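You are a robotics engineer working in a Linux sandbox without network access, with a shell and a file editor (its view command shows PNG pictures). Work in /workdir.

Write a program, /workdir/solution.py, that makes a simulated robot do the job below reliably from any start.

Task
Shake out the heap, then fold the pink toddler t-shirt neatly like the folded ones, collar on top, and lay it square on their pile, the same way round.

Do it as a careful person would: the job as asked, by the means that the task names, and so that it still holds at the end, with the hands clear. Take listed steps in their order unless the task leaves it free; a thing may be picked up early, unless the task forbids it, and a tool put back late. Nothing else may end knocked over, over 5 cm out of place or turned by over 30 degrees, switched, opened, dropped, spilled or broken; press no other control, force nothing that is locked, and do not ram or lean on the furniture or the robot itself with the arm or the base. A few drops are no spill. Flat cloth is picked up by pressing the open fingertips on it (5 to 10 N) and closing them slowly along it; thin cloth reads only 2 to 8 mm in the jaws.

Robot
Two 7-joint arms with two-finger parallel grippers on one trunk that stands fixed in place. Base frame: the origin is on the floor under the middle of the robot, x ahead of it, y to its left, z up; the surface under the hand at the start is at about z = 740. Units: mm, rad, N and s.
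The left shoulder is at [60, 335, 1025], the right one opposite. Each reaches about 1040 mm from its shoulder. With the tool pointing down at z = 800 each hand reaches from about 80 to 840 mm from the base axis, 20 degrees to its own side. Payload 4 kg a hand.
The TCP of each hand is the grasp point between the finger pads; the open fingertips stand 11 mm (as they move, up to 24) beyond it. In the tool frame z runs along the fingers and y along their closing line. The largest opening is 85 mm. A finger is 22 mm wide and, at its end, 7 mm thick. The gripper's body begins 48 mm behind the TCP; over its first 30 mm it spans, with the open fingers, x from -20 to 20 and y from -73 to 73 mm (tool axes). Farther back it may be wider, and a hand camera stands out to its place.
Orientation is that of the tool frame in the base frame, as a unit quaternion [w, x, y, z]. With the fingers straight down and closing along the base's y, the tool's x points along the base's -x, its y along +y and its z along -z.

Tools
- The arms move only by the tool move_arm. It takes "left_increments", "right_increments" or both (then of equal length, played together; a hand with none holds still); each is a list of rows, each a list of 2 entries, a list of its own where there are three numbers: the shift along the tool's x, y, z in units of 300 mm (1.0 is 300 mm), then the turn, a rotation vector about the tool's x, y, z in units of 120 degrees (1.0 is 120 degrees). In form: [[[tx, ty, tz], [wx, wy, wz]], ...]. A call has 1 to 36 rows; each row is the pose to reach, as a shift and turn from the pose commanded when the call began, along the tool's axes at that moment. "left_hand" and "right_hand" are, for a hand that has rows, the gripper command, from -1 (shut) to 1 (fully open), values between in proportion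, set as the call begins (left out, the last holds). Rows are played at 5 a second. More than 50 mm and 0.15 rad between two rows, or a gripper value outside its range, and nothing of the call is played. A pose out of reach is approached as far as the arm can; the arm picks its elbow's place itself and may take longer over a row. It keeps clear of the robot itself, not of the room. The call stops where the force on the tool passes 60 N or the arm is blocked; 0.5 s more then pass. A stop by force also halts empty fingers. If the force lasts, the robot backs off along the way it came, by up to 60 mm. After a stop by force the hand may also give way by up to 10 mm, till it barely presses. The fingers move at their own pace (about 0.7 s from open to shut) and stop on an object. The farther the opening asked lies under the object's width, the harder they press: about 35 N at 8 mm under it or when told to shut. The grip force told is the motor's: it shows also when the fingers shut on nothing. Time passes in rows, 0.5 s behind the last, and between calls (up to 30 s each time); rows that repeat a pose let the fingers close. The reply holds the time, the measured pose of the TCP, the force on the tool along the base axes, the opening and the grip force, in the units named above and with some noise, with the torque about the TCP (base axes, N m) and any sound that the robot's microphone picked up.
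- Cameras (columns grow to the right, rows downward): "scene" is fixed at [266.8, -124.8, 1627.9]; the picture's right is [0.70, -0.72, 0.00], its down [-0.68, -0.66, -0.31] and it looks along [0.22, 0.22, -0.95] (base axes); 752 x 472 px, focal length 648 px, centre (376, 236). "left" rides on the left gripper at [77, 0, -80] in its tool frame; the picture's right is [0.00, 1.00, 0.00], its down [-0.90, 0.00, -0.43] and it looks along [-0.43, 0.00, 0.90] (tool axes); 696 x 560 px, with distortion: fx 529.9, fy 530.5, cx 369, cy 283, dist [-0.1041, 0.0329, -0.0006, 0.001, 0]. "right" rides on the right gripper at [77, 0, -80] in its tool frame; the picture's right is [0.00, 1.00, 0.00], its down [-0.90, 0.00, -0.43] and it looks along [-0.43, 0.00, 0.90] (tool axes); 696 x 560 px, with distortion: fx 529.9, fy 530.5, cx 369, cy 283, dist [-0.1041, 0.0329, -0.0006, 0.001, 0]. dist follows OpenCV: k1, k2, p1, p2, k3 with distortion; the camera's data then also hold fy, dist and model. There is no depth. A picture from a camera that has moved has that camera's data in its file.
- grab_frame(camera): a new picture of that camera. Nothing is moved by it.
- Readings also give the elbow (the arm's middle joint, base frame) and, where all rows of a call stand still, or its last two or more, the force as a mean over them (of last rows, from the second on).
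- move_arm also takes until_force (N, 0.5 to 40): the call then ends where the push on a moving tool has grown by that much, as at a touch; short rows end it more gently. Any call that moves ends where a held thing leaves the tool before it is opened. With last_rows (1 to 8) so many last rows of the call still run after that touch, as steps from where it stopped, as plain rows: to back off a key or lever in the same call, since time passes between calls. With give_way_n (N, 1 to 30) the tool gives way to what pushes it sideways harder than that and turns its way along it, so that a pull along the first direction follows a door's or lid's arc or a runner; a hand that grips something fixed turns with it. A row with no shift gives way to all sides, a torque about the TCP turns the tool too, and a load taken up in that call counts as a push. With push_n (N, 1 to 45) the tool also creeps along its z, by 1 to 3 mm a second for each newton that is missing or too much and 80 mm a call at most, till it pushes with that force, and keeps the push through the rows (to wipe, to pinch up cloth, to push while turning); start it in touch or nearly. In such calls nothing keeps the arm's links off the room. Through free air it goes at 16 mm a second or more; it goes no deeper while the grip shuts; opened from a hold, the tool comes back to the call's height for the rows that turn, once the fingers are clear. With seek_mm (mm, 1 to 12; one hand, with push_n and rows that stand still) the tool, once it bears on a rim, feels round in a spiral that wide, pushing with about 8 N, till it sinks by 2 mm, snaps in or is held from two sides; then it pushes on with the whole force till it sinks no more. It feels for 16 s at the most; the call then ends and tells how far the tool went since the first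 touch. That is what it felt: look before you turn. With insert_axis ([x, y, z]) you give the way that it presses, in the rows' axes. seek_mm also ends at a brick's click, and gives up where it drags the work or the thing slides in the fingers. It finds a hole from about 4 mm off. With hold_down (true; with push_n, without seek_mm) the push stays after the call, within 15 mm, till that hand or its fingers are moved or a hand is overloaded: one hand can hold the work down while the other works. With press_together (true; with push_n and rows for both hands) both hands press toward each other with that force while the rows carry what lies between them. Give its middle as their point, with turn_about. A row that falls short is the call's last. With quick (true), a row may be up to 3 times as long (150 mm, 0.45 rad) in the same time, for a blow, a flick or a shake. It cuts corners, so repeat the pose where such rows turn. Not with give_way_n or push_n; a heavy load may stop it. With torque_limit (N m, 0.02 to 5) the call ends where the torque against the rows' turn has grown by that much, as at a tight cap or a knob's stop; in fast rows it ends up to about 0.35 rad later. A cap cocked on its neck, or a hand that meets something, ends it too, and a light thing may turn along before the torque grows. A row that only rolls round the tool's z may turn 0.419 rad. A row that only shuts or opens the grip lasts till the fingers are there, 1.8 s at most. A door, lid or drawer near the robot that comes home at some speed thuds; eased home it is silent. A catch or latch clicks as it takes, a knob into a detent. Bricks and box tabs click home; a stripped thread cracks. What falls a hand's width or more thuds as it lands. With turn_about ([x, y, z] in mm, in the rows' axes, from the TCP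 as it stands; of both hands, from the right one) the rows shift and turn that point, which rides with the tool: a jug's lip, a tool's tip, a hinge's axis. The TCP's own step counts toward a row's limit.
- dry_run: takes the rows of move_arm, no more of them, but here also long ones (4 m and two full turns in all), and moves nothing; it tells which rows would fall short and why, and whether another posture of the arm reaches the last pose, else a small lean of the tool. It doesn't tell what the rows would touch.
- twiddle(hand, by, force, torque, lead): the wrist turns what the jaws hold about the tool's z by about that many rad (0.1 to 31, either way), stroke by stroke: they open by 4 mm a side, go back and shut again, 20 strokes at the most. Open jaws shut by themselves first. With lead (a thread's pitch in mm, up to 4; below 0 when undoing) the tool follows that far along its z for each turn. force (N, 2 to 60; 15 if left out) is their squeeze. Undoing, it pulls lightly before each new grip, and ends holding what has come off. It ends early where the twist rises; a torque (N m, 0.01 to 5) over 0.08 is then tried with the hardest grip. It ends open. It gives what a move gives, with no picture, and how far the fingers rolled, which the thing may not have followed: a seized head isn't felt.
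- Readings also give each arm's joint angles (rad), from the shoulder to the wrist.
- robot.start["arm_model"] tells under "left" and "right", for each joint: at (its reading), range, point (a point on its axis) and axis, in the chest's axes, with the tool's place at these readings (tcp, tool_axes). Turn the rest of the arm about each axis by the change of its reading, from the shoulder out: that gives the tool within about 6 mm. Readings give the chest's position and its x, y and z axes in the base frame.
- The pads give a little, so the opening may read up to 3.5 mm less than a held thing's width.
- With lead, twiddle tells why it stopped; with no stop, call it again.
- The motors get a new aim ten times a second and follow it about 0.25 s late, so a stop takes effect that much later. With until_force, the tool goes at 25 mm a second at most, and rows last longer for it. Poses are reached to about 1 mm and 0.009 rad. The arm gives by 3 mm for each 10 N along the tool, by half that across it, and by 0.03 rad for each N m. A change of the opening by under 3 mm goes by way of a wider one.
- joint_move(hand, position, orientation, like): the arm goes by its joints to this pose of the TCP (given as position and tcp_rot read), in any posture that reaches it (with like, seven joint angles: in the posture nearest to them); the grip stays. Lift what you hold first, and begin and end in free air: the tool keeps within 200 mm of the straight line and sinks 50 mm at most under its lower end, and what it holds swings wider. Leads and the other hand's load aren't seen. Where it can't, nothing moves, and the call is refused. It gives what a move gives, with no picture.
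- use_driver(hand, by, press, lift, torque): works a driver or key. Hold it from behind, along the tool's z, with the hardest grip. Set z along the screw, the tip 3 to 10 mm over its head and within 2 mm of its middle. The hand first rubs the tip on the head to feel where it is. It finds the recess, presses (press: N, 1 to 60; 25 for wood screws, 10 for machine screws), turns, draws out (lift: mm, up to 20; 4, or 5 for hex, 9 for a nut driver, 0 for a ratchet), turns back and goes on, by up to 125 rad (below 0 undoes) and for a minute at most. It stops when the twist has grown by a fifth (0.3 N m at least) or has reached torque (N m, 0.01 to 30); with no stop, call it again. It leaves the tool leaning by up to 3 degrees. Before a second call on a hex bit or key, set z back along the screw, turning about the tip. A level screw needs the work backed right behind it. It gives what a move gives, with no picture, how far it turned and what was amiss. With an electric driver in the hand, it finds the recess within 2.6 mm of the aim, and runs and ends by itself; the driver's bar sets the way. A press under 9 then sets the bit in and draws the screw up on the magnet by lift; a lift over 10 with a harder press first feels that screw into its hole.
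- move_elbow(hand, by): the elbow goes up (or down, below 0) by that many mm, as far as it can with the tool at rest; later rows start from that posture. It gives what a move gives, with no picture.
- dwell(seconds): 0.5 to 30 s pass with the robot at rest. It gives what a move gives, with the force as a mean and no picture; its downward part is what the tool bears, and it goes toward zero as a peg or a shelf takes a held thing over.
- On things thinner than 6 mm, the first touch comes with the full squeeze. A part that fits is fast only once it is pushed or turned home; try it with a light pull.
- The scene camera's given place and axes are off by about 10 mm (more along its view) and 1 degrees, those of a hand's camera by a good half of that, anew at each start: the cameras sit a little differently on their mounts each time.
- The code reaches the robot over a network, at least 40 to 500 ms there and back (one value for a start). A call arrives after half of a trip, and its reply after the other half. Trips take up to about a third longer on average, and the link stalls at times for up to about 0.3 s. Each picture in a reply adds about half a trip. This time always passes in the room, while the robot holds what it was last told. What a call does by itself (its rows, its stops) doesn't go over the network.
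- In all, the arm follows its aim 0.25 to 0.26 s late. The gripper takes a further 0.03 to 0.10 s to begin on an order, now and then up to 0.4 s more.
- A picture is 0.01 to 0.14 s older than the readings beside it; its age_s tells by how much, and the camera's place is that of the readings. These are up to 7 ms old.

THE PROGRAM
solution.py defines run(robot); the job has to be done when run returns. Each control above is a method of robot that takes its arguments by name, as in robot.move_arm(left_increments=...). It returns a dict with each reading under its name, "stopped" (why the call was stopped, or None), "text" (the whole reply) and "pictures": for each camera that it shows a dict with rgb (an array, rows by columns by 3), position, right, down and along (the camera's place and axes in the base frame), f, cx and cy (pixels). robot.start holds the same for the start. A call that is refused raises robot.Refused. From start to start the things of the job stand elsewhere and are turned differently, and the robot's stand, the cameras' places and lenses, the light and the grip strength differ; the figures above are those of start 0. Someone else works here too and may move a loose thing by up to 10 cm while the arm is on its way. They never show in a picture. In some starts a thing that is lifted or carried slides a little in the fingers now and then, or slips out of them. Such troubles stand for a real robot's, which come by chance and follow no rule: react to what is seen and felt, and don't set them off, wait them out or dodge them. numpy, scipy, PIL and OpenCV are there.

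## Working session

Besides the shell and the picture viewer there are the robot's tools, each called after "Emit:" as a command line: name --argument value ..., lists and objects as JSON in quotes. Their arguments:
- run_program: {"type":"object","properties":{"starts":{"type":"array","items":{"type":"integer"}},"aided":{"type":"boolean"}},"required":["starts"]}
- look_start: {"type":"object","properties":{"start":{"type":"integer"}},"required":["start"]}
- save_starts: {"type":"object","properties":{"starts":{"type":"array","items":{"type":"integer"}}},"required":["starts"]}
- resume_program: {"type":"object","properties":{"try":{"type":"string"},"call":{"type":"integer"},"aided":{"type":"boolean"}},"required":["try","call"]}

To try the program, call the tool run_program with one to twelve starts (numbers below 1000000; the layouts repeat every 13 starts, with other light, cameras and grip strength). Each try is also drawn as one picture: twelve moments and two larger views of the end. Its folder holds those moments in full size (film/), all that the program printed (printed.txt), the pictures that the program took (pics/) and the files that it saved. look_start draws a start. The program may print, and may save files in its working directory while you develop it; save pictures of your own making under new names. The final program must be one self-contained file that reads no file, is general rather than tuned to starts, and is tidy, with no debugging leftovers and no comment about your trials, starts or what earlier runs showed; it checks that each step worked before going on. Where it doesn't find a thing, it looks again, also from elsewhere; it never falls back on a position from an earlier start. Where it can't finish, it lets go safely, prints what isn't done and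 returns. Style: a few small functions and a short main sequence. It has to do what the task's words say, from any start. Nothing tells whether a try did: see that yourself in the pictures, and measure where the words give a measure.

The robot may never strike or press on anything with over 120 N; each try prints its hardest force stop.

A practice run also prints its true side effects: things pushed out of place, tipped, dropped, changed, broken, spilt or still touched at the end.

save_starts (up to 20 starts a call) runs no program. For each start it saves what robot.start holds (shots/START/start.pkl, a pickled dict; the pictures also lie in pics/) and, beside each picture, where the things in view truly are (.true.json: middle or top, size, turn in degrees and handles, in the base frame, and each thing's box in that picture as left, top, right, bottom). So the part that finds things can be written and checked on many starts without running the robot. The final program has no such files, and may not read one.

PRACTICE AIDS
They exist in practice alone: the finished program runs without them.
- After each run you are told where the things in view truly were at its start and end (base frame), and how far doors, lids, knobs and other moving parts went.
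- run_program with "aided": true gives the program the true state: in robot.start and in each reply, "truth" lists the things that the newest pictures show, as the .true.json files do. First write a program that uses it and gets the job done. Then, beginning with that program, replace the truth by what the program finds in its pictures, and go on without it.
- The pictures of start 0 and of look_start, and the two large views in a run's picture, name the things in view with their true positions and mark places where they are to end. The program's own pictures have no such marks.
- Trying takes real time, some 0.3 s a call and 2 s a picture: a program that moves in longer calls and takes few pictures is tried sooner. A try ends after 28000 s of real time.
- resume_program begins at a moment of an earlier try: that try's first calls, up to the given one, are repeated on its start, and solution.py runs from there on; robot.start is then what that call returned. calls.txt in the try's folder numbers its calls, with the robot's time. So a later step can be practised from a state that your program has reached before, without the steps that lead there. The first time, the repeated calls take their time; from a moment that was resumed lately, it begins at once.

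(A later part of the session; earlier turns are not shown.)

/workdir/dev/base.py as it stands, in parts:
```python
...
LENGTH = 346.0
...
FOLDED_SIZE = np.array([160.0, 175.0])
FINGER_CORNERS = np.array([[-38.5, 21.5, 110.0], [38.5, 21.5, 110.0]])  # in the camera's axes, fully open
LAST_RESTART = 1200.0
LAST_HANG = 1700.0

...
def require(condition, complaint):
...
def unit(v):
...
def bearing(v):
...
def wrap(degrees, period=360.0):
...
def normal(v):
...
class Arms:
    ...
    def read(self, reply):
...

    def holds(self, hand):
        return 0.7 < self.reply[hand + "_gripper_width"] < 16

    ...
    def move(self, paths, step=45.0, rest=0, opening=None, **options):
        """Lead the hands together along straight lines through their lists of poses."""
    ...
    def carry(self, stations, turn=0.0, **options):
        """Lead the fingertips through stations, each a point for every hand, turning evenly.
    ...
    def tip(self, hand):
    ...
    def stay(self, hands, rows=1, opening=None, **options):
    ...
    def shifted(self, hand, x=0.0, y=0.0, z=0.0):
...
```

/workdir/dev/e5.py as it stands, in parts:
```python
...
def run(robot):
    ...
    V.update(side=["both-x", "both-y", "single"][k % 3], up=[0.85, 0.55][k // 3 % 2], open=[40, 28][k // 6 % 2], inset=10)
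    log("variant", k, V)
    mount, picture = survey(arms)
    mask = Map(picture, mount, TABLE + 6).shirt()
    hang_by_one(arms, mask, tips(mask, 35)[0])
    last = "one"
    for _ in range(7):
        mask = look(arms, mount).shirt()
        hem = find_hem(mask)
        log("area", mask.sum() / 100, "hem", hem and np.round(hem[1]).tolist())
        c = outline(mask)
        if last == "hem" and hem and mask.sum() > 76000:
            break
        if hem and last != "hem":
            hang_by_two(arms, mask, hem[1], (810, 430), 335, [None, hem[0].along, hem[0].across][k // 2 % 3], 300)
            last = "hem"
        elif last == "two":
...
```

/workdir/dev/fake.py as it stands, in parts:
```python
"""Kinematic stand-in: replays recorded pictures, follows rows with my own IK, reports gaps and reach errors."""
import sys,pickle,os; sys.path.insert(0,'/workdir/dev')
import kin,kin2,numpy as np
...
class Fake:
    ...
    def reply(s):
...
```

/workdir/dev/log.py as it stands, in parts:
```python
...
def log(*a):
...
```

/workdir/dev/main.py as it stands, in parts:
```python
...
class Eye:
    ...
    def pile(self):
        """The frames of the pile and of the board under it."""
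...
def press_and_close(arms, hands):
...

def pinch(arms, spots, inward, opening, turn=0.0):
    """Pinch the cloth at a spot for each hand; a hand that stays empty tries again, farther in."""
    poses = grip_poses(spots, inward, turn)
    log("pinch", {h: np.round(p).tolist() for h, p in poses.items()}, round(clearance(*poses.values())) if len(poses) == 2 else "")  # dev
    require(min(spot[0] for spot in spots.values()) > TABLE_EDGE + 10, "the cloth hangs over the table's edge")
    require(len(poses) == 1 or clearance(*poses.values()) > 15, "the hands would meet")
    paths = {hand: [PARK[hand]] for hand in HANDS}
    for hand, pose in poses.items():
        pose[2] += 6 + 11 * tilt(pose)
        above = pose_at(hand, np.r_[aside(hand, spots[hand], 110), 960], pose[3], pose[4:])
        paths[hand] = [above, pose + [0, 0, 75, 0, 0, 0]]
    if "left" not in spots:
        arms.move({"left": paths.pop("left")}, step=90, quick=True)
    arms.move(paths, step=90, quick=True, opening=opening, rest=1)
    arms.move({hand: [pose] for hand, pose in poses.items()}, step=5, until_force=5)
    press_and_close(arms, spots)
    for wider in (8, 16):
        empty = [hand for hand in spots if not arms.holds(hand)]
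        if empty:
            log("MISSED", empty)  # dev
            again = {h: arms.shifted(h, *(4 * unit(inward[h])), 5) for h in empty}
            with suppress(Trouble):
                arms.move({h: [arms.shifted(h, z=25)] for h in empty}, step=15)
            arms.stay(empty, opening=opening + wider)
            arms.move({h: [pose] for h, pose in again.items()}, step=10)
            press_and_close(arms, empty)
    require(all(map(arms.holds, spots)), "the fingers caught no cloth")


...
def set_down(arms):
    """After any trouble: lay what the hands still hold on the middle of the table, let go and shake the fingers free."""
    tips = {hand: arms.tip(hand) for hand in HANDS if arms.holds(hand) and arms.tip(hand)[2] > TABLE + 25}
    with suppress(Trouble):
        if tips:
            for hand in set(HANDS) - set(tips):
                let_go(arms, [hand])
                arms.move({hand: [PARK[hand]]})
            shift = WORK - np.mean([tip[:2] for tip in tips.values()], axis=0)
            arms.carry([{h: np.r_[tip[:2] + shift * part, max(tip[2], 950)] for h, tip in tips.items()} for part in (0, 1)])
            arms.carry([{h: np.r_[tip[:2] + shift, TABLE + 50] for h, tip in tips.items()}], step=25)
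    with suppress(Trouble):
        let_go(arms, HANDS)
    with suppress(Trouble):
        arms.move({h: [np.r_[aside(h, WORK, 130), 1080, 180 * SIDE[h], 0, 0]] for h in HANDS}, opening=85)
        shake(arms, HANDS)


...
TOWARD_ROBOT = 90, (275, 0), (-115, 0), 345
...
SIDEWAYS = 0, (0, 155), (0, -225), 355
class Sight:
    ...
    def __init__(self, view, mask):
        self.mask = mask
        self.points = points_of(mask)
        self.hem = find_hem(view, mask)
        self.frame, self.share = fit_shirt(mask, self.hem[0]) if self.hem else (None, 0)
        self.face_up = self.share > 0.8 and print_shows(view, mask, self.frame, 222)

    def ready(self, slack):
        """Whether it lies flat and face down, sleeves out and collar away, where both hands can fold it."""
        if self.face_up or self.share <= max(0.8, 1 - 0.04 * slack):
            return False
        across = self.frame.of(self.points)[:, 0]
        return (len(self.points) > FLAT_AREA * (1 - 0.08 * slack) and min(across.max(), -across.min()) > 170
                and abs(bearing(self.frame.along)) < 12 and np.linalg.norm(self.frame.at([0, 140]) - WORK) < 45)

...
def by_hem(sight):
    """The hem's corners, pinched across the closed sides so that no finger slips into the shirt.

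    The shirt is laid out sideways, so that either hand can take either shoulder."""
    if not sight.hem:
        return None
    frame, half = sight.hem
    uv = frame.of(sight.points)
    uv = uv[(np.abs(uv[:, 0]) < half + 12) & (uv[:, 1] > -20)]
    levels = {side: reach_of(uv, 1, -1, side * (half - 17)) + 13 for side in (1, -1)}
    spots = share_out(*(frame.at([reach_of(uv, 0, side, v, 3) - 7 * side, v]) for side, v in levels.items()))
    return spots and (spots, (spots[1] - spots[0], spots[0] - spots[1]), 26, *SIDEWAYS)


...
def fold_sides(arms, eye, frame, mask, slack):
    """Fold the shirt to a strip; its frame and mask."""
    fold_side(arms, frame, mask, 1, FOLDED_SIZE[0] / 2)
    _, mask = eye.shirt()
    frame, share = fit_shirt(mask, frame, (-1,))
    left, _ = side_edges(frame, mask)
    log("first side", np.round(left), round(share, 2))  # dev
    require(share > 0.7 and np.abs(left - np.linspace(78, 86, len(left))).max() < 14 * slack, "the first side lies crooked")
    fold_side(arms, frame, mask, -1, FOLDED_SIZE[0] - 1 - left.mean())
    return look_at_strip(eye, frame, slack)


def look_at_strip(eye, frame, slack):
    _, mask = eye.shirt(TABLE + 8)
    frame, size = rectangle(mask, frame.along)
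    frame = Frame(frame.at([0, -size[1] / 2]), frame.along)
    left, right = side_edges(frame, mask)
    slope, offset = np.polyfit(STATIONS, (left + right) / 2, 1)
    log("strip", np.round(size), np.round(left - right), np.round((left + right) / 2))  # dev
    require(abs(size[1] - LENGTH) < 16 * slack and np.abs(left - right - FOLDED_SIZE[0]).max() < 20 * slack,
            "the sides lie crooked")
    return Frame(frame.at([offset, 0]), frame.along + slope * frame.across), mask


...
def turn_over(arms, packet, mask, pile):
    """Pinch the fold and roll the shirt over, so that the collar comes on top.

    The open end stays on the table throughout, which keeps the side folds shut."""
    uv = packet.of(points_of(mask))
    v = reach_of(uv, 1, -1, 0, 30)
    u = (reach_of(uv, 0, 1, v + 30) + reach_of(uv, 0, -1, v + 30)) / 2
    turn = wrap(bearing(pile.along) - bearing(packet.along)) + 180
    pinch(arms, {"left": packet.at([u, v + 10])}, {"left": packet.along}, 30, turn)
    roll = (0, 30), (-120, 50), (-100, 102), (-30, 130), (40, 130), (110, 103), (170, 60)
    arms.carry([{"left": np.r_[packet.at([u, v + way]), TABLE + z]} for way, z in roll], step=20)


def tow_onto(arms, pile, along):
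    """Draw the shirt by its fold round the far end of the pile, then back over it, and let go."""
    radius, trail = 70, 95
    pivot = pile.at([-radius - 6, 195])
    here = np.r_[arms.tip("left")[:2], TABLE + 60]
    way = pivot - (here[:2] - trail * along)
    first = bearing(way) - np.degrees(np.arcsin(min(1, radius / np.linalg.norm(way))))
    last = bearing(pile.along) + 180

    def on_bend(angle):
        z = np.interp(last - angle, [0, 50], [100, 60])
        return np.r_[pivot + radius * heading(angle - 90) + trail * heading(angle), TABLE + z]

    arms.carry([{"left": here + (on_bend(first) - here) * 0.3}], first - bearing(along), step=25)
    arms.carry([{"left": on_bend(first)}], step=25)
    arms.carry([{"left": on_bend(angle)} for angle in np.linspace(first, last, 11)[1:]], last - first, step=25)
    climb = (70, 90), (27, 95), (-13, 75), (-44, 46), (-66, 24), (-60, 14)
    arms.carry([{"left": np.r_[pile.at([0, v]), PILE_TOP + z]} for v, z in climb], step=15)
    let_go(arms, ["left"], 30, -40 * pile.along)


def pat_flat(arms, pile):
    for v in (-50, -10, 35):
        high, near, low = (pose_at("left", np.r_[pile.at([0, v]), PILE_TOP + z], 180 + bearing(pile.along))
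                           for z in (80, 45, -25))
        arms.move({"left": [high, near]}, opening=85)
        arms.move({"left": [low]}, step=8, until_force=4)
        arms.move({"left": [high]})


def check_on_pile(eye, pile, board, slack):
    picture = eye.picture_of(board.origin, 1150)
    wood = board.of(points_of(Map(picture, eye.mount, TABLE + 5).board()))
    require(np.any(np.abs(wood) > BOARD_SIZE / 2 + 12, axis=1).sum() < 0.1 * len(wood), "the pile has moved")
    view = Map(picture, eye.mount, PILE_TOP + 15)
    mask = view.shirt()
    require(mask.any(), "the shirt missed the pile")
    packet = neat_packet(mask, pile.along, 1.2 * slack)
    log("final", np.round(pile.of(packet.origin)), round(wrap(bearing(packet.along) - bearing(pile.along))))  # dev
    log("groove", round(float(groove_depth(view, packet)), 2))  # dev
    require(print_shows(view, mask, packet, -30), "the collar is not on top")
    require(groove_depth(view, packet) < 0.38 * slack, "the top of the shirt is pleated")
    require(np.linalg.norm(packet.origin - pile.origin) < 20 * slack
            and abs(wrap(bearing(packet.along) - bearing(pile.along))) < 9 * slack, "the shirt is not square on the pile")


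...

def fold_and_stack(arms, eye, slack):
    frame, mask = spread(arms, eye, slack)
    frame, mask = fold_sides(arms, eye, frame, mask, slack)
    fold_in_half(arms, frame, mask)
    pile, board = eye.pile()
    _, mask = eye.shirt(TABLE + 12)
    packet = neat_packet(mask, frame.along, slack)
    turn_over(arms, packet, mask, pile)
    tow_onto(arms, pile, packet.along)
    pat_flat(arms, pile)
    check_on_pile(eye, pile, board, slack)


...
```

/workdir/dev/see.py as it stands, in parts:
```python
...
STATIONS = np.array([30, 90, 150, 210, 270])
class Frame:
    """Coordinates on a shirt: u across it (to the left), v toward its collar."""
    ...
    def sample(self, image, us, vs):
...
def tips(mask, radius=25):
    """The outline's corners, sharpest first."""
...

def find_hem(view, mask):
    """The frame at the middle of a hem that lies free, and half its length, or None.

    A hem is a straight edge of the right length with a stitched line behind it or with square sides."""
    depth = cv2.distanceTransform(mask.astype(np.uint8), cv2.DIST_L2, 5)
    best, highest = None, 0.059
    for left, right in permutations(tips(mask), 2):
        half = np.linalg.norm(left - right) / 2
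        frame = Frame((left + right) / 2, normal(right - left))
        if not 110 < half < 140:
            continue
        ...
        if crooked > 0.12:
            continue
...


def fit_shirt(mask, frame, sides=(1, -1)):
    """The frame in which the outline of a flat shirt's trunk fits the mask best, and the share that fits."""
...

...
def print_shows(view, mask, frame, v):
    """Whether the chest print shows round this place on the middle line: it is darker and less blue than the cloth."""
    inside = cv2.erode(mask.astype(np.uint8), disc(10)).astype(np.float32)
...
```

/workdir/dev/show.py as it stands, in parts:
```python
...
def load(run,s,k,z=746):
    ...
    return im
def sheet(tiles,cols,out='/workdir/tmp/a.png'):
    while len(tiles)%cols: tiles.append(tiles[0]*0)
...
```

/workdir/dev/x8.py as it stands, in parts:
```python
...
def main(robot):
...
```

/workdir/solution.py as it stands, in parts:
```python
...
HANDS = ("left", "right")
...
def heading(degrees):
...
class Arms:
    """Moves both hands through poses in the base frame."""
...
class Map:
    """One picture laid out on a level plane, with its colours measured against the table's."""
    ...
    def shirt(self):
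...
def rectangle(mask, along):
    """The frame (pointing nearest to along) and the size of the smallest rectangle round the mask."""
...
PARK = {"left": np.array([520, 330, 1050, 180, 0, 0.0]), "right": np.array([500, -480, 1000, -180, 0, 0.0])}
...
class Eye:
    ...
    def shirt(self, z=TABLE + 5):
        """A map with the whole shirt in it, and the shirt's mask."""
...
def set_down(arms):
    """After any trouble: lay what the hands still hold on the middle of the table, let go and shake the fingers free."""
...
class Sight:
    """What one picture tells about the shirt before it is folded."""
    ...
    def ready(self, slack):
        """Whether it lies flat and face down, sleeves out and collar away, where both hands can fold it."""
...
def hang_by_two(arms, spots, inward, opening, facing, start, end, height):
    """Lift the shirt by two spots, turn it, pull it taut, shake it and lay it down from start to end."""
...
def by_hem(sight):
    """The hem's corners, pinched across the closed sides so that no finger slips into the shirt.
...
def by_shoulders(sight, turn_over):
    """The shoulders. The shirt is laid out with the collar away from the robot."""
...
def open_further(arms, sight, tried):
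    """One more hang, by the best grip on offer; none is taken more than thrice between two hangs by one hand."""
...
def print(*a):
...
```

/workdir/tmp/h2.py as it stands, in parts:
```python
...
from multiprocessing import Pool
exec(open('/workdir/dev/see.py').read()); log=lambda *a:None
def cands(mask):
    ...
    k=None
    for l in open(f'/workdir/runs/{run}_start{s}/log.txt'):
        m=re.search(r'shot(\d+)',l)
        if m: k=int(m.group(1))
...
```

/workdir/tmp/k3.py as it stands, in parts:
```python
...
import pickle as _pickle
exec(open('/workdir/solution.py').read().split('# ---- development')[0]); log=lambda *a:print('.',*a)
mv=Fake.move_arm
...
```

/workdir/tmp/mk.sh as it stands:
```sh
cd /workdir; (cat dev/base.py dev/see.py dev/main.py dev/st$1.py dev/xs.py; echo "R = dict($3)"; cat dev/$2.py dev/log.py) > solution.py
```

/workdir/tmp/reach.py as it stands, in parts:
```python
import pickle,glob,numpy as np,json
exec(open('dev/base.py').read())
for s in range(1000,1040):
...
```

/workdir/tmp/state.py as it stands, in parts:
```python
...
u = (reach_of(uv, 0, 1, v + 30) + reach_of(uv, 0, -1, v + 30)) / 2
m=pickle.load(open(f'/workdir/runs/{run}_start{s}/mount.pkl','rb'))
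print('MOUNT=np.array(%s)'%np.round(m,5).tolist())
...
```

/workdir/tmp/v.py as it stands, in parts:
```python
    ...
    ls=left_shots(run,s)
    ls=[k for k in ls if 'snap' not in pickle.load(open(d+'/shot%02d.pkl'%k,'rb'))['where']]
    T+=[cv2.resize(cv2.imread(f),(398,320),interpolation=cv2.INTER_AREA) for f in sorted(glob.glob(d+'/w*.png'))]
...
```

```bash
cd /workdir && python3 - <<'E'
def edit(f,pairs):
    s=open(f).read()
    for a,b in pairs:
        if isinstance(a,tuple):
            i=s.index(a[0]); j=s.index(a[1]); s=s[:i]+b+s[j:]
        else:
            assert s.count(a)==1,a
            s=s.replace(a,b)
    open(f,'w').write(s)
edit('dev/base.py',[('''    def holds(self, hand):
        return 0.7 < self.reply[hand + "_gripper_width"] < 16''','''    def holds(self, hand, least=ONE_LAYER):
        return least < self.reply[hand + "_gripper_width"] < 16'''),
('FINGER_CORNERS =','ONE_LAYER, SEVERAL_LAYERS = 0.7, 2.5  # the least opening of jaws that are shut on them\nFINGER_CORNERS ='),
('LAST_RESTART = 1200.0\nLAST_HANG = 1700.0','LAST_RESTART, LAST_HANG = 1200.0, 1700.0  # seconds after which it gives up')])
edit('dev/see.py',[(('def find_hem','def fit_shirt'),'''def find_hem(mask):
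    """The frame at the middle of a hem that lies free, and half its length, or None.

    A hem is a straight edge of the right length with square sides."""
    found = []
    for left, right in permutations(tips(mask), 2):
        half = np.linalg.norm(left - right) / 2
        frame = Frame((left + right) / 2, normal(right - left))
        if not 110 < half < 140:
            continue
        crooked = 1 - frame.sample(mask, (35 - half, half - 35), (14, 34)).mean()
        crooked += frame.sample(mask, (-half, half), (-35, -18)).mean()
        askew = 1 - frame.sample(mask, (14 - half, half - 14), (14, 130)).mean()
        askew += sum(frame.sample(mask, (u, u + 15), (-15, 120)).mean() for u in (half + 20, -half - 35)) / 2
        if crooked < 0.12 and askew < 0.022:
            found.append((crooked + askew, frame, half))
    return min(found, key=lambda hem: hem[0])[1:] if found else None


'''),
('"""Whether the chest print shows round this place on the middle line: it is darker and less blue than the cloth."""','"""Whether the chest print, darker and less blue than the cloth, shows round this place on the middle line."""')])
edit('dev/main.py',[('find_hem(view, mask)','find_hem(mask)'),
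('1 - 0.04 * slack','1 - 0.08 * slack'),
('''def pinch(arms, spots, inward, opening, turn=0.0):
    """Pinch the cloth at a spot for each hand; a hand that stays empty tries again, farther in."""''','''def pinch(arms, spots, inward, opening, turn=0.0, least=ONE_LAYER):
    """Pinch the cloth at a spot for each hand; a hand that catches too little tries again, farther in."""'''),
('''        empty = [hand for hand in spots if not arms.holds(hand)]
        if empty:
            log("MISSED", empty)  # dev
            again = {h: arms.shifted(h, *(4 * unit(inward[h])), 5) for h in empty}
            with suppress(Trouble):
                arms.move({h: [arms.shifted(h, z=25)] for h in empty}, step=15)
            arms.stay(empty, opening=opening + wider)
            arms.move({h: [pose] for h, pose in again.items()}, step=10)
            press_and_close(arms, empty)
''','''        lacking = [hand for hand in spots if not arms.holds(hand, least)]
        if lacking:
            log("MISSED", lacking)  # dev
            again = {h: arms.shifted(h, *(4 * unit(inward[h])), 5) for h in lacking}
            with suppress(Trouble):
                arms.move({h: [arms.shifted(h, z=25)] for h in lacking}, step=15)
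            arms.stay(lacking, opening=opening + wider)
            arms.move({h: [pose] for h, pose in again.items()}, step=10)
            press_and_close(arms, lacking)
'''),
('{"left": packet.along}, 30, turn)','{"left": packet.along}, 30, turn, SEVERAL_LAYERS)'),
('''    The shirt is laid out sideways, so that either hand can take either shoulder."""''','''    Unless its collar already lies away from the robot, the shirt is laid out sideways,
    so that either hand can take either shoulder."""'''),
('''    return spots and (spots, (spots[1] - spots[0], spots[0] - spots[1]), 26, *SIDEWAYS)''','''    way = TOWARD_ROBOT if frame.along[0] > 0.7 and not sight.face_up else SIDEWAYS
    return spots and (spots, (spots[1] - spots[0], spots[0] - spots[1]), 26, *way)'''),
('''    require(share > 0.7 and np.abs(left - np.linspace(78, 86, len(left))).max() < 14 * slack, "the first side lies crooked")''',
'''    astray = np.abs(left - np.linspace(78, 85, len(STATIONS))).max()
    require(share > 0.7 and astray < 17 * slack, "the first side lies crooked")'''),
('''    require(abs(size[1] - LENGTH) < 16 * slack and np.abs(left - right - FOLDED_SIZE[0]).max() < 20 * slack,
            "the sides lie crooked")''','''    astray = np.abs(left - right - np.linspace(153, 164, len(STATIONS))).max()
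    require(abs(size[1] - LENGTH) < 16 * slack and astray < 20 * slack, "the sides lie crooked")'''),
('(70, 90), (27, 95), (-13, 75), (-44, 46), (-66, 24), (-60, 14)','(70, 90), (26, 95), (-15, 75), (-46, 46), (-68, 24), (-62, 14)'),
('''    """After any trouble: lay what the hands still hold on the middle of the table, let go and shake the fingers free."""''','''    """After any trouble: lay down what the hands still hold, let go and shake the fingers free."""'''),
('''            arms.carry([{h: np.r_[tip[:2] + shift * part, max(tip[2], 950)] for h, tip in tips.items()} for part in (0, 1)])''','''            arms.carry([{h: np.r_[tip[:2] + shift * part, max(tip[2], 950)] for h, tip in tips.items()}
                        for part in (0, 1)])'''),
('''    require(np.linalg.norm(packet.origin - pile.origin) < 20 * slack
            and abs(wrap(bearing(packet.along) - bearing(pile.along))) < 9 * slack, "the shirt is not square on the pile")''','''    shift, turn = np.linalg.norm(packet.origin - pile.origin), wrap(bearing(packet.along) - bearing(pile.along))
    require(shift < 22 * slack and abs(turn) < 9 * slack, "the shirt is not square on the pile")'''),
('''def pat_flat(arms, pile):
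''','''def pat_flat(arms, pile):
    """Pat the shirt lightly in three places with the open fingers."""
'''),
('''def check_on_pile(eye, pile, board, slack):
''','''def check_on_pile(eye, pile, board, slack):
    """The shirt has to lie neat, smooth and square on the pile, with its collar on top."""
'''),
('''def fold_and_stack(arms, eye, slack):
''','''def fold_and_stack(arms, eye, slack):
    """The whole job once; slack widens the tolerances of the checks."""
'''),
])
E
cat > tmp/build.sh <<'E'
cd /workdir; cat dev/base.py dev/see.py dev/main.py | grep -v '# dev$' > solution.py
E
cat dev/base.py dev/see.py dev/main.py dev/log.py > solution.py && timeout 500 python3 tmp/k2.py 2>&1 | grep -v "gap [45][0-9]" ; bash tmp/build.sh; awk 'length>120{print FILENAME": "FNR": "length}' solution.py; grep -n "log(\|_pickle\|_tb\|dev" solution.py; python3 -m pyflakes solution.py 2>&1 | head; wc -l solution.py
```

```text
. area 233.47 hem None share 0 front False []
. area 595.65 hem None share 0 front False ['one']
. area 687.26 hem None share 0 front False ['one', 'tips']
. area 680.48 hem [667.0, -92.0] share 0.68 front False ['one', 'tips', 'tips']
. print 0.0
. area 878.37 hem [572.0, -314.0] share 1.0 front False ['one', 'tips', 'tips', 'hem']
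. print 0.0
. area 947.82 hem [422.0, -68.0] share 1.0 front False ['one', 'tips', 'tips', 'hem', 'shoulders']
. first side [82. 78. 79. 79. 80.] 1.0
. strip [169. 343.] [167. 165. 162. 158. 160.] [ 1. -2. -1. -3. -5.]
. pile [155. 165.] 15
. packet [666. -78.] -6 [168. 176.] 0.93
. packet [595. 461.] 29 [180. 177.] 0.88
. final [9. 6.] 0
. groove 0.12
. print 1020.8955
The shirt lies folded on the pile.
262.40000000000003
. area 307.02 hem None share 0 front False []
. area 439.34 hem None share 0 front False ['one']
. area 692.24 hem None share 0 front False ['one', 'tips']
. area 654.43 hem [663.0, -55.0] share 0.66 front False ['one', 'tips', 'tips']
. print 1113.7871
. area 894.01 hem [568.0, -310.0] share 1.0 front True ['one', 'tips', 'tips', 'hem']
. print 0.0
. area 927.5 hem [435.0, -70.0] share 1.0 front False ['one', 'tips', 'tips', 'hem', 'shoulders']
. first side [83. 84. 82. 80. 78.] 1.0
. strip [160. 349.] [158. 159. 158. 153. 147.] [-1.  0. -1. -2. -3.]
. pile [154. 164.] 16
. packet [676. -65.] -4 [162. 177.] 0.9
. packet [553. 463.] 8 [171. 178.] 0.88
. final [ 8. 10.] 3
. groove 0.14
. print 929.8799
The shirt lies folded on the pile.
261.40000000000015
256:        light = np.log(cv2.GaussianBlur(self.rgb, (0, 0), 1.2).astype(np.float32) + 4)
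261:        self.grey = np.log(self.rgb.mean(axis=2, dtype=np.float32) + 4)
python3.13: No module named pyflakes
945 solution.py
```

```bash
cd /workdir && cat > tmp/h3.py <<'E'
import sys,re,glob,pickle,ast,os; sys.path.insert(0,'/workdir/dev'); sys.path.insert(0,'/workdir')
import numpy as np, solution as S
from fake import Fake
from multiprocessing import Pool
src=open('/workdir/solution.py').read(); tree=ast.parse(src)
names=[n.name for n in ast.walk(tree) if isinstance(n,(ast.FunctionDef,ast.ClassDef))]+[t.id for n in tree.body if isinstance(n,ast.Assign) for x in n.targets for t in ast.walk(x) if isinstance(t,ast.Name)]+[a.name for n in tree.body if isinstance(n,(ast.Import,ast.ImportFrom)) for a in n.names]
print('used once:',[n for n in names if len(re.findall(r'\b'+n+r'\b',src))<2])
jobs=[]
for d in sorted(glob.glob('/workdir/runs/044_*')+glob.glob('/workdir/runs/050_*')):
    seq=[]
    for l in open(d+'/log.txt'):
        m=re.search(r'shot(\d+)',l)
        if m: k=int(m.group(1))
        if l.startswith('area'): seq.append((k,eval(l[l.index('[',l.index('front')):])))
    for a,b in zip(seq,seq[1:]+[(0,[])]): jobs.append((d,a[0],a[1],b[1][-1] if len(b[1])>len(a[1]) else 'ready'))
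def f(j):
    d,k,tried,old=j
    v=S.Map(pickle.load(open(d+'/shot%02d.pkl'%k,'rb'))['pic'],pickle.load(open(d+'/mount.pkl','rb')),745); sight=S.Sight(v,v.shirt())
    S.hang_by_one=S.hang_by_two=lambda *a:None
    t=list(tried)
    if sight.ready(1+.5*max(0,t.count('shoulders')-1)): new='ready'
    else: S.open_further(None,sight,t); new=t[-1]
    return (d[-3:],k,old,new,round(float(sight.share),2))
with Pool(4) as p: R=p.map(f,jobs)
print(len(R),[r for r in R if r[2]!=r[3]])
E
timeout 500 python3 tmp/h3.py; cat > tmp/k4.py <<'E'
import sys,os; sys.path.insert(0,'/workdir/dev')
from fake import *
exec(open('/workdir/solution.py').read())
mv=Fake.move_arm
def move_arm(s,**k):
    if k.get('until_force')==15: k.pop('until_force')
    return mv(s,**k)
Fake.move_arm=move_arm
d='/workdir/runs/050_start220/'
v=Map(pickle.load(open(d+'shot09.pkl','rb'))['pic'],pickle.load(open(d+'mount.pkl','rb')),745); sight=Sight(v,v.shirt())
r=Fake(3); arms=Arms(r); arms.move({h:[PARK[h]] for h in HANDS})
h=by_hem(sight); print(h); hang_by_two(arms,*h); print(arms.pose)
sight.frame=Frame(sight.frame.origin+[25,0],sight.frame.along); sight.points=sight.points+[25,0]
h=by_shoulders(sight,False); print(h); hang_by_two(arms,*h)
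t=r.t; pinch(arms,{'left':np.array([590.,-70])},{'left':np.array([1.,0])},30,180,5); print('retry',r.t-t)
set_down(arms); print('ok')
E
python3 tmp/k4.py; sed -n '/^def run/,$p' solution.py
```

```text
used once: ['numpy']
249 [('201', 13, 'hem', 'tips', 0.0), ('201', 15, 'hem', 'tips', 0.0), ('201', 17, 'hem', 'one', 0.0), ('209', 8, 'hem', 'tips', 0.0), ('209', 16, 'hem', 'one', 0.0), ('212', 15, 'hem', 'one', 0.0), ('214', 14, 'hem', 'tips', 0.0), ('220', 9, 'hem', 'ready', 0.93), ('221', 21, 'hem', 'tips', 0.0), ('221', 22, 'hem', 'tips', 0.0), ('221', 25, 'hem', 'tips', 0.0), ('221', 29, 'hem', 'tips', 0.0), ('221', 31, 'hem', 'tips', 0.0), ('221', 33, 'hem', 'one', 0.0), ('221', 37, 'hem', 'tips', 0.0), ('221', 39, 'hem', 'one', 0.0), ('221', 40, 'hem', 'one', 0.0), ('221', 46, 'hem', 'ready', 0.93), ('221', 48, 'hem', 'one', 0.0), ('222', 7, 'hem', 'tips', 0.0)]
((array([442.00411757,  39.01183331]), array([ 440.96834129, -203.00378751])), (array([  -1.03577627, -242.01562082]), array([  1.03577627, 242.01562082])), 26, 90, (275, 0), (-115, 0), 345)
{'left': array([455.        , 111.48587855, 943.99841107, 180.        ,
         0.        ,   0.        ]), 'right': array([ 455.        , -251.48587855,  943.99841107, -180.        ,
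          0.        ,    0.        ])}
([array([747.00232911,  36.89657786]), array([ 737.99991993, -203.0962531 ])], [array([-9.99999676e-01,  8.04984791e-04]), array([-9.99999676e-01,  8.04984791e-04])], 28, 90, (-205, 0), (142, 0), 335)
retry 18.199999999999996
ok
def run(robot):
    arms, eye = Arms(robot), None
    for slack in np.arange(1, 2.5, 0.25):
        try:
            eye = eye or Eye(arms)
            fold_and_stack(arms, eye, slack)
            print("The shirt lies folded on the pile.")
            return
        except (Trouble, ValueError, IndexError, cv2.error) as trouble:
            print("Trouble:", trouble)
            set_down(arms)
        if arms.reply["time"] > LAST_RESTART:
            break
    print("Not done: the shirt does not lie neatly folded on the pile.")
```

```bash
cd /workdir && mkdir -p old/final1 && cp dev/base.py dev/see.py dev/main.py solution.py old/final1/ && rm -rf __pycache__ && md5sum solution.py
```

```text
00fc8fa730df5715f526ebe39d9ac34c  solution.py
```

Emit:
run_program --starts '[224,225,226,227,228,229,230,231,232,233,234,235]'

```text
start 224: the program ran to its end; ended at 366 s after 176 calls; force stops 0; side effects: none; picture: runs/051_start224/film.png
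truly, at the start (base frame, mm): pink toddler t-shirt middle [500.0, -22.0, 759.0], its own corners (two of the hem, then the upper outer ends) [[483.0, -15.0, 741.0], [554.0, 57.0, 749.0], [513.0, 17.0, 750.0], [445.0, -105.0, 741.0]], the middle of its top edge [618.0, -11.0, 742.0], 32% lying open; folded toddler t-shirt middle [537.0, 326.0, 776.0], turned -62.0 degrees; folded toddler t-shirt middle [542.0, 337.0, 756.0], turned -64.0 degrees; shirt board middle [539.0, 333.0, 743.0], turned -63.0 degrees
truly, at the end (base frame, mm): pink toddler t-shirt middle [532.0, 322.0, 798.0], its own corners (two of the hem, then the upper outer ends) [[588.0, 401.0, 799.0], [614.0, 341.0, 794.0], [545.0, 292.0, 802.0], [498.0, 370.0, 796.0]], the middle of its top edge [610.0, 354.0, 798.0], 29% lying open; folded toddler t-shirt middle [537.0, 326.0, 776.0], turned -62.0 degrees; folded toddler t-shirt middle [542.0, 337.0, 756.0], turned -64.0 degrees; shirt board middle [539.0, 333.0, 743.0], turned -63.0 degrees
The shirt lies folded on the pile.

start 225: the program ran to its end; ended at 323 s after 149 calls; force stops 0; side effects: none; picture: runs/051_start225/film.png
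truly, at the start (base frame, mm): pink toddler t-shirt middle [518.0, -34.0, 761.0], its own corners (two of the hem, then the upper outer ends) [[461.0, 29.0, 743.0], [426.0, -41.0, 743.0], [472.0, -101.0, 741.0], [565.0, 31.0, 741.0]], the middle of its top edge [516.0, -86.0, 741.0], 25% lying open; folded toddler t-shirt middle [651.0, 356.0, 776.0], turned -103.0 degrees; folded toddler t-shirt middle [659.0, 350.0, 756.0], turned -105.0 degrees; shirt board middle [657.0, 359.0, 743.0], turned -104.0 degrees
truly, at the end (base frame, mm): pink toddler t-shirt middle [646.0, 356.0, 798.0], its own corners (two of the hem, then the upper outer ends) [[728.0, 380.0, 791.0], [707.0, 307.0, 794.0], [643.0, 355.0, 806.0], [666.0, 373.0, 792.0]], the middle of its top edge [734.0, 328.0, 787.0], 30% lying open; folded toddler t-shirt middle [651.0, 356.0, 776.0], turned -103.0 degrees; folded toddler t-shirt middle [659.0, 350.0, 756.0], turned -105.0 degrees; shirt board middle [657.0, 359.0, 743.0], turned -104.0 degrees
The shirt lies folded on the pile.

start 226: the program ran to its end; ended at 376 s after 165 calls; force stops 0; side effects: none; picture: runs/051_start226/film.png
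truly, at the start (base frame, mm): pink toddler t-shirt middle [530.0, -29.0, 761.0], its own corners (two of the hem, then the upper outer ends) [[445.0, -37.0, 743.0], [479.0, -107.0, 743.0], [555.0, -107.0, 741.0], [507.0, 47.0, 741.0]], the middle of its top edge [570.0, -63.0, 741.0], 24% lying open; folded toddler t-shirt middle [552.0, 305.0, 776.0], turned -70.0 degrees; folded toddler t-shirt middle [559.0, 317.0, 756.0], turned -72.0 degrees; shirt board middle [555.0, 311.0, 743.0], turned -71.0 degrees
truly, at the end (base frame, mm): pink toddler t-shirt middle [547.0, 304.0, 798.0], its own corners (two of the hem, then the upper outer ends) [[606.0, 377.0, 793.0], [631.0, 298.0, 795.0], [556.0, 329.0, 808.0], [558.0, 330.0, 792.0]], the middle of its top edge [633.0, 330.0, 788.0], 30% lying open; shirt board middle [555.0, 311.0, 743.0], turned -71.0 degrees
The shirt lies folded on the pile.

start 227: the program ran to its end; ended at 289 s after 139 calls; force stops 0; side effects: none; picture: runs/051_start227/film.png
truly, at the start (base frame, mm): pink toddler t-shirt middle [528.0, -38.0, 759.0], its own corners (two of the hem, then the upper outer ends) [[528.0, -57.0, 741.0], [436.0, -12.0, 749.0], [488.0, -38.0, 750.0], [625.0, -64.0, 741.0]], the middle of its top edge [480.0, 70.0, 742.0], 32% lying open; folded toddler t-shirt middle [660.0, 306.0, 776.0], turned -70.0 degrees; folded toddler t-shirt middle [666.0, 318.0, 756.0], turned -73.0 degrees; shirt board middle [663.0, 313.0, 743.0], turned -71.0 degrees
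truly, at the end (base frame, mm): pink toddler t-shirt middle [645.0, 307.0, 798.0], its own corners (two of the hem, then the upper outer ends) [[712.0, 396.0, 792.0], [734.0, 312.0, 794.0], [641.0, 320.0, 796.0], [652.0, 274.0, 795.0]], the middle of its top edge [725.0, 339.0, 791.0], 27% lying open; folded toddler t-shirt middle [660.0, 306.0, 776.0], turned -70.0 degrees; folded toddler t-shirt middle [666.0, 318.0, 756.0], turned -73.0 degrees; shirt board middle [663.0, 313.0, 743.0], turned -71.0 degrees
The shirt lies folded on the pile.

start 228: the program ran to its end; ended at 373 s after 160 calls; force stops 0; side effects: none; picture: runs/051_start228/film.png
truly, at the start (base frame, mm): pink toddler t-shirt middle [533.0, -14.0, 761.0], its own corners (two of the hem, then the upper outer ends) [[507.0, -95.0, 743.0], [584.0, -91.0, 743.0], [614.0, -21.0, 741.0], [453.0, -5.0, 741.0]], the middle of its top edge [579.0, 9.0, 741.0], 24% lying open; folded toddler t-shirt middle [598.0, 450.0, 776.0], turned -61.0 degrees; folded toddler t-shirt middle [602.0, 460.0, 756.0], turned -63.0 degrees; shirt board middle [600.0, 457.0, 743.0], turned -62.0 degrees
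truly, at the end (base frame, mm): pink toddler t-shirt middle [592.0, 447.0, 797.0], its own corners (two of the hem, then the upper outer ends) [[648.0, 530.0, 793.0], [684.0, 455.0, 793.0], [592.0, 459.0, 805.0], [605.0, 448.0, 791.0]], the middle of its top edge [667.0, 486.0, 791.0], 29% lying open; folded toddler t-shirt middle [598.0, 450.0, 776.0], turned -61.0 degrees; folded toddler t-shirt middle [602.0, 460.0, 756.0], turned -63.0 degrees; shirt board middle [600.0, 457.0, 743.0], turned -62.0 degrees
The shirt lies folded on the pile.

start 229: the program ran to its end; ended at 538 s after 249 calls; force stops 0; side effects: none; picture: runs/051_start229/film.png
truly, at the start (base frame, mm): pink toddler t-shirt middle [540.0, -17.0, 759.0], its own corners (two of the hem, then the upper outer ends) [[558.0, -22.0, 741.0], [491.0, -99.0, 749.0], [529.0, -56.0, 750.0], [590.0, 70.0, 741.0]], the middle of its top edge [423.0, -35.0, 742.0], 32% lying open; folded toddler t-shirt middle [522.0, 421.0, 776.0], turned -86.0 degrees; folded toddler t-shirt middle [532.0, 427.0, 756.0], turned -89.0 degrees; shirt board middle [527.0, 427.0, 743.0], turned -87.0 degrees
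truly, at the end (base frame, mm): pink toddler t-shirt middle [520.0, 417.0, 798.0], its own corners (two of the hem, then the upper outer ends) [[591.0, 479.0, 798.0], [591.0, 390.0, 798.0], [521.0, 425.0, 795.0], [537.0, 406.0, 796.0]], the middle of its top edge [607.0, 408.0, 791.0], 30% lying open; folded toddler t-shirt middle [522.0, 421.0, 776.0], turned -86.0 degrees; folded toddler t-shirt middle [532.0, 427.0, 756.0], turned -89.0 degrees; shirt board middle [527.0, 427.0, 743.0], turned -87.0 degrees
While spreading: the cloth slipped out of the fingers
The shirt lies folded on the pile.

start 230: the program ran to its end; ended at 342 s after 150 calls; force stops 0; side effects: none; picture: runs/051_start230/film.png
truly, at the start (base frame, mm): pink toddler t-shirt middle [506.0, -22.0, 761.0], its own corners (two of the hem, then the upper outer ends) [[552.0, 50.0, 743.0], [476.0, 66.0, 743.0], [430.0, 6.0, 741.0], [581.0, -51.0, 741.0]], the middle of its top edge [455.0, -33.0, 741.0], 25% lying open; folded toddler t-shirt middle [524.0, 349.0, 776.0], turned -69.0 degrees; folded toddler t-shirt middle [530.0, 361.0, 756.0], turned -71.0 degrees; shirt board middle [527.0, 356.0, 743.0], turned -70.0 degrees
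truly, at the end (base frame, mm): pink toddler t-shirt middle [520.0, 354.0, 797.0], its own corners (two of the hem, then the upper outer ends) [[588.0, 415.0, 792.0], [605.0, 353.0, 797.0], [526.0, 369.0, 798.0], [541.0, 337.0, 791.0]], the middle of its top edge [603.0, 378.0, 794.0], 29% lying open; folded toddler t-shirt middle [524.0, 349.0, 776.0], turned -69.0 degrees; folded toddler t-shirt middle [531.0, 361.0, 756.0], turned -71.0 degrees; shirt board middle [527.0, 356.0, 743.0], turned -70.0 degrees
The shirt lies folded on the pile.

start 231: the program ran to its end; ended at 537 s after 221 calls; force stops 0; side effects: none; picture: runs/051_start231/film.png
truly, at the start (base frame, mm): pink toddler t-shirt middle [500.0, -22.0, 759.0], its own corners (two of the hem, then the upper outer ends) [[483.0, -17.0, 741.0], [552.0, 58.0, 749.0], [512.0, 16.0, 750.0], [447.0, -108.0, 741.0]], the middle of its top edge [618.0, -8.0, 742.0], 32% lying open; folded toddler t-shirt middle [544.0, 453.0, 776.0], turned -84.0 degrees; folded toddler t-shirt middle [554.0, 460.0, 756.0], turned -86.0 degrees; shirt board middle [549.0, 458.0, 743.0], turned -85.0 degrees
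truly, at the end (base frame, mm): pink toddler t-shirt middle [542.0, 459.0, 798.0], its own corners (two of the hem, then the upper outer ends) [[623.0, 500.0, 797.0], [622.0, 440.0, 798.0], [556.0, 457.0, 808.0], [553.0, 458.0, 791.0]], the middle of its top edge [627.0, 465.0, 789.0], 29% lying open; folded toddler t-shirt middle [544.0, 453.0, 776.0], turned -84.0 degrees; folded toddler t-shirt middle [554.0, 460.0, 756.0], turned -86.0 degrees; shirt board middle [549.0, 458.0, 743.0], turned -85.0 degrees
The shirt lies folded on the pile.

start 232: the program ran to its end; ended at 338 s after 151 calls; force stops 0; side effects: none; picture: runs/051_start232/film.png
truly, at the start (base frame, mm): pink toddler t-shirt middle [510.0, -29.0, 761.0], its own corners (two of the hem, then the upper outer ends) [[507.0, 56.0, 743.0], [435.0, 25.0, 743.0], [431.0, -50.0, 741.0], [588.0, -10.0, 741.0]], the middle of its top edge [474.0, -67.0, 741.0], 25% lying open; folded toddler t-shirt middle [569.0, 343.0, 776.0], turned -63.0 degrees; folded toddler t-shirt middle [574.0, 354.0, 756.0], turned -66.0 degrees; shirt board middle [572.0, 349.0, 743.0], turned -64.0 degrees
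truly, at the end (base frame, mm): pink toddler t-shirt middle [571.0, 339.0, 798.0], its own corners (two of the hem, then the upper outer ends) [[634.0, 414.0, 799.0], [663.0, 344.0, 794.0], [575.0, 328.0, 800.0], [589.0, 331.0, 798.0]], the middle of its top edge [649.0, 364.0, 792.0], 29% lying open; folded toddler t-shirt middle [569.0, 343.0, 776.0], turned -63.0 degrees; folded toddler t-shirt middle [574.0, 354.0, 756.0], turned -66.0 degrees; shirt board middle [572.0, 349.0, 743.0], turned -64.0 degrees
The shirt lies folded on the pile.

start 233: the program ran to its end; ended at 574 s after 265 calls; force stops 0; side effects: none; picture: runs/051_start233/film.png
truly, at the start (base frame, mm): pink toddler t-shirt middle [525.0, -39.0, 759.0], its own corners (two of the hem, then the upper outer ends) [[522.0, -58.0, 741.0], [438.0, 0.0, 749.0], [485.0, -33.0, 750.0], [617.0, -79.0, 741.0]], the middle of its top edge [494.0, 75.0, 742.0], 32% lying open; folded toddler t-shirt middle [531.0, 375.0, 776.0], turned -75.0 degrees; folded toddler t-shirt middle [539.0, 387.0, 756.0], turned -78.0 degrees; shirt board middle [535.0, 382.0, 743.0], turned -76.0 degrees
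truly, at the end (base frame, mm): pink toddler t-shirt middle [521.0, 377.0, 798.0], its own corners (two of the hem, then the upper outer ends) [[585.0, 459.0, 793.0], [610.0, 354.0, 793.0], [504.0, 375.0, 797.0], [521.0, 370.0, 791.0]], the middle of its top edge [610.0, 398.0, 789.0], 28% lying open; folded toddler t-shirt middle [532.0, 375.0, 776.0], turned -75.0 degrees; folded toddler t-shirt middle [539.0, 387.0, 756.0], turned -78.0 degrees; shirt board middle [535.0, 382.0, 743.0], turned -76.0 degrees
Trouble: the first side lies crooked
The shirt lies folded on the pile.

start 234: the program ran to its end; ended at 394 s after 176 calls; force stops 0; side effects: none; picture: runs/051_start234/film.png
truly, at the start (base frame, mm): pink toddler t-shirt middle [502.0, -29.0, 759.0], its own corners (two of the hem, then the upper outer ends) [[484.0, -30.0, 741.0], [522.0, 65.0, 749.0], [499.0, 11.0, 750.0], [483.0, -128.0, 741.0]], the middle of its top edge [607.0, 26.0, 742.0], 32% lying open; folded toddler t-shirt middle [628.0, 321.0, 776.0], turned -103.0 degrees; folded toddler t-shirt middle [637.0, 315.0, 756.0], turned -106.0 degrees; shirt board middle [635.0, 325.0, 743.0], turned -104.0 degrees
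truly, at the end (base frame, mm): pink toddler t-shirt middle [622.0, 327.0, 798.0], its own corners (two of the hem, then the upper outer ends) [[701.0, 349.0, 793.0], [692.0, 287.0, 793.0], [604.0, 275.0, 796.0], [631.0, 335.0, 802.0]], the middle of its top edge [709.0, 303.0, 788.0], 31% lying open; folded toddler t-shirt middle [628.0, 321.0, 776.0], turned -103.0 degrees; folded toddler t-shirt middle [637.0, 315.0, 756.0], turned -106.0 degrees; shirt board middle [635.0, 325.0, 743.0], turned -104.0 degrees
The shirt lies folded on the pile.

start 235: the program ran to its end; ended at 627 s after 306 calls; force stops 0; side effects: none; picture: runs/051_start235/film.png
truly, at the start (base frame, mm): pink toddler t-shirt middle [514.0, -8.0, 761.0], its own corners (two of the hem, then the upper outer ends) [[596.0, -28.0, 743.0], [587.0, 49.0, 743.0], [515.0, 74.0, 741.0], [511.0, -88.0, 741.0]], the middle of its top edge [487.0, 37.0, 741.0], 25% lying open; folded toddler t-shirt middle [625.0, 374.0, 776.0], turned -65.0 degrees; folded toddler t-shirt middle [630.0, 386.0, 756.0], turned -68.0 degrees; shirt board middle [628.0, 381.0, 743.0], turned -67.0 degrees
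truly, at the end (base frame, mm): pink toddler t-shirt middle [620.0, 375.0, 798.0], its own corners (two of the hem, then the upper outer ends) [[677.0, 459.0, 790.0], [711.0, 364.0, 795.0], [623.0, 389.0, 795.0], [643.0, 356.0, 791.0]], the middle of its top edge [700.0, 403.0, 788.0], 29% lying open; shirt board middle [628.0, 381.0, 743.0], turned -67.0 degrees
The shirt lies folded on the pile.
```

```bash
cd /workdir && md5sum solution.py && ls runs/051_start224 runs/051_start224/pics | tail -30 && cat > tmp/e1.py <<'E'
import sys,glob,json,os; sys.dont_write_bytecode=True; sys.path.insert(0,'/workdir')
import numpy as np, cv2, solution as S
true={224:((532,322),(537,326),-62),225:((646,356),(651,356),-103),226:((547,304),(552,305),-70),227:((645,307),(660,306),-70),228:((592,447),(598,450),-61),229:((520,417),(522,421),-86),230:((520,354),(524,349),-69),231:((542,459),(544,453),-84),232:((571,339),(569,343),-63),233:((521,377),(532,375),-75),234:((622,327),(628,321),-103),235:((620,375),(625,374),-65)}
T=[]
for s,(a,b,t) in true.items():
    f=sorted(glob.glob(f'/workdir/runs/051_start{s}/pics/*left.png'))[-1]
    p=json.load(open(f[:-4]+'.json')); p['rgb']=cv2.imread(f)[:,:,::-1].copy()
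    p={k:(np.array(v) if isinstance(v,list) else v) for k,v in p.items()}
    v=S.Map(p,np.zeros(7),797); m=v.shirt(); fr,size=S.rectangle(m,S.heading(t+90))
    print(s,os.path.basename(f),'off %.0f mm'%np.hypot(*np.subtract(a,b)),'turn %.0f'%S.wrap(S.bearing(fr.along)-t-90),'size',size.round(),'fill %.2f'%(m.sum()/size.prod()))
    c=S.MAP_CORNER-fr.origin
    im=cv2.resize(cv2.getRectSubPix(v.rgb[:,:,::-1].copy(),(340,320),(c[1],c[0])),(380,358),interpolation=cv2.INTER_CUBIC); cv2.putText(im,str(s),(4,16),0,.55,(0,255,255),1); T.append(im)
cv2.imwrite('/workdir/tmp/a.png',np.vstack([np.hstack(T[i:i+4]) for i in (0,4,8)]))
E
python3 tmp/e1.py
```

```text
00fc8fa730df5715f526ebe39d9ac34c  solution.py
010_left.json
010_left.png
012_left.json
012_left.png
034_left.json
034_left.png
057_left.json
057_left.png
081_left.json
081_left.png
083_left.json
083_left.png
103_left.json
103_left.png
124_left.json
124_left.png
145_left.json
145_left.png
158_left.json
158_left.png
170_left.json
170_left.png
183_left.json
183_left.png
185_left.json
185_left.png
188_left.json
188_left.png
214_left.json
214_left.png
224 214_left.png off 6 mm turn -2 size [170. 177.] fill 0.89
225 184_left.png off 5 mm turn -4 size [170. 184.] fill 0.88
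226 203_left.png off 5 mm turn -2 size [167. 181.] fill 0.90
227 170_left.png off 15 mm turn 2 size [166. 177.] fill 0.88
228 198_left.png off 7 mm turn 0 size [166. 179.] fill 0.91
229 292_left.png off 4 mm turn 1 size [176. 181.] fill 0.92
230 186_left.png off 6 mm turn -3 size [175. 185.] fill 0.90
231 265_left.png off 6 mm turn -2 size [172. 177.] fill 0.89
232 186_left.png off 4 mm turn -5 size [170. 179.] fill 0.89
233 312_left.png off 11 mm turn 3 size [170. 182.] fill 0.86
234 214_left.png off 8 mm turn -0 size [183. 188.] fill 0.89
235 354_left.png off 5 mm turn -6 size [180. 183.] fill 0.85
```

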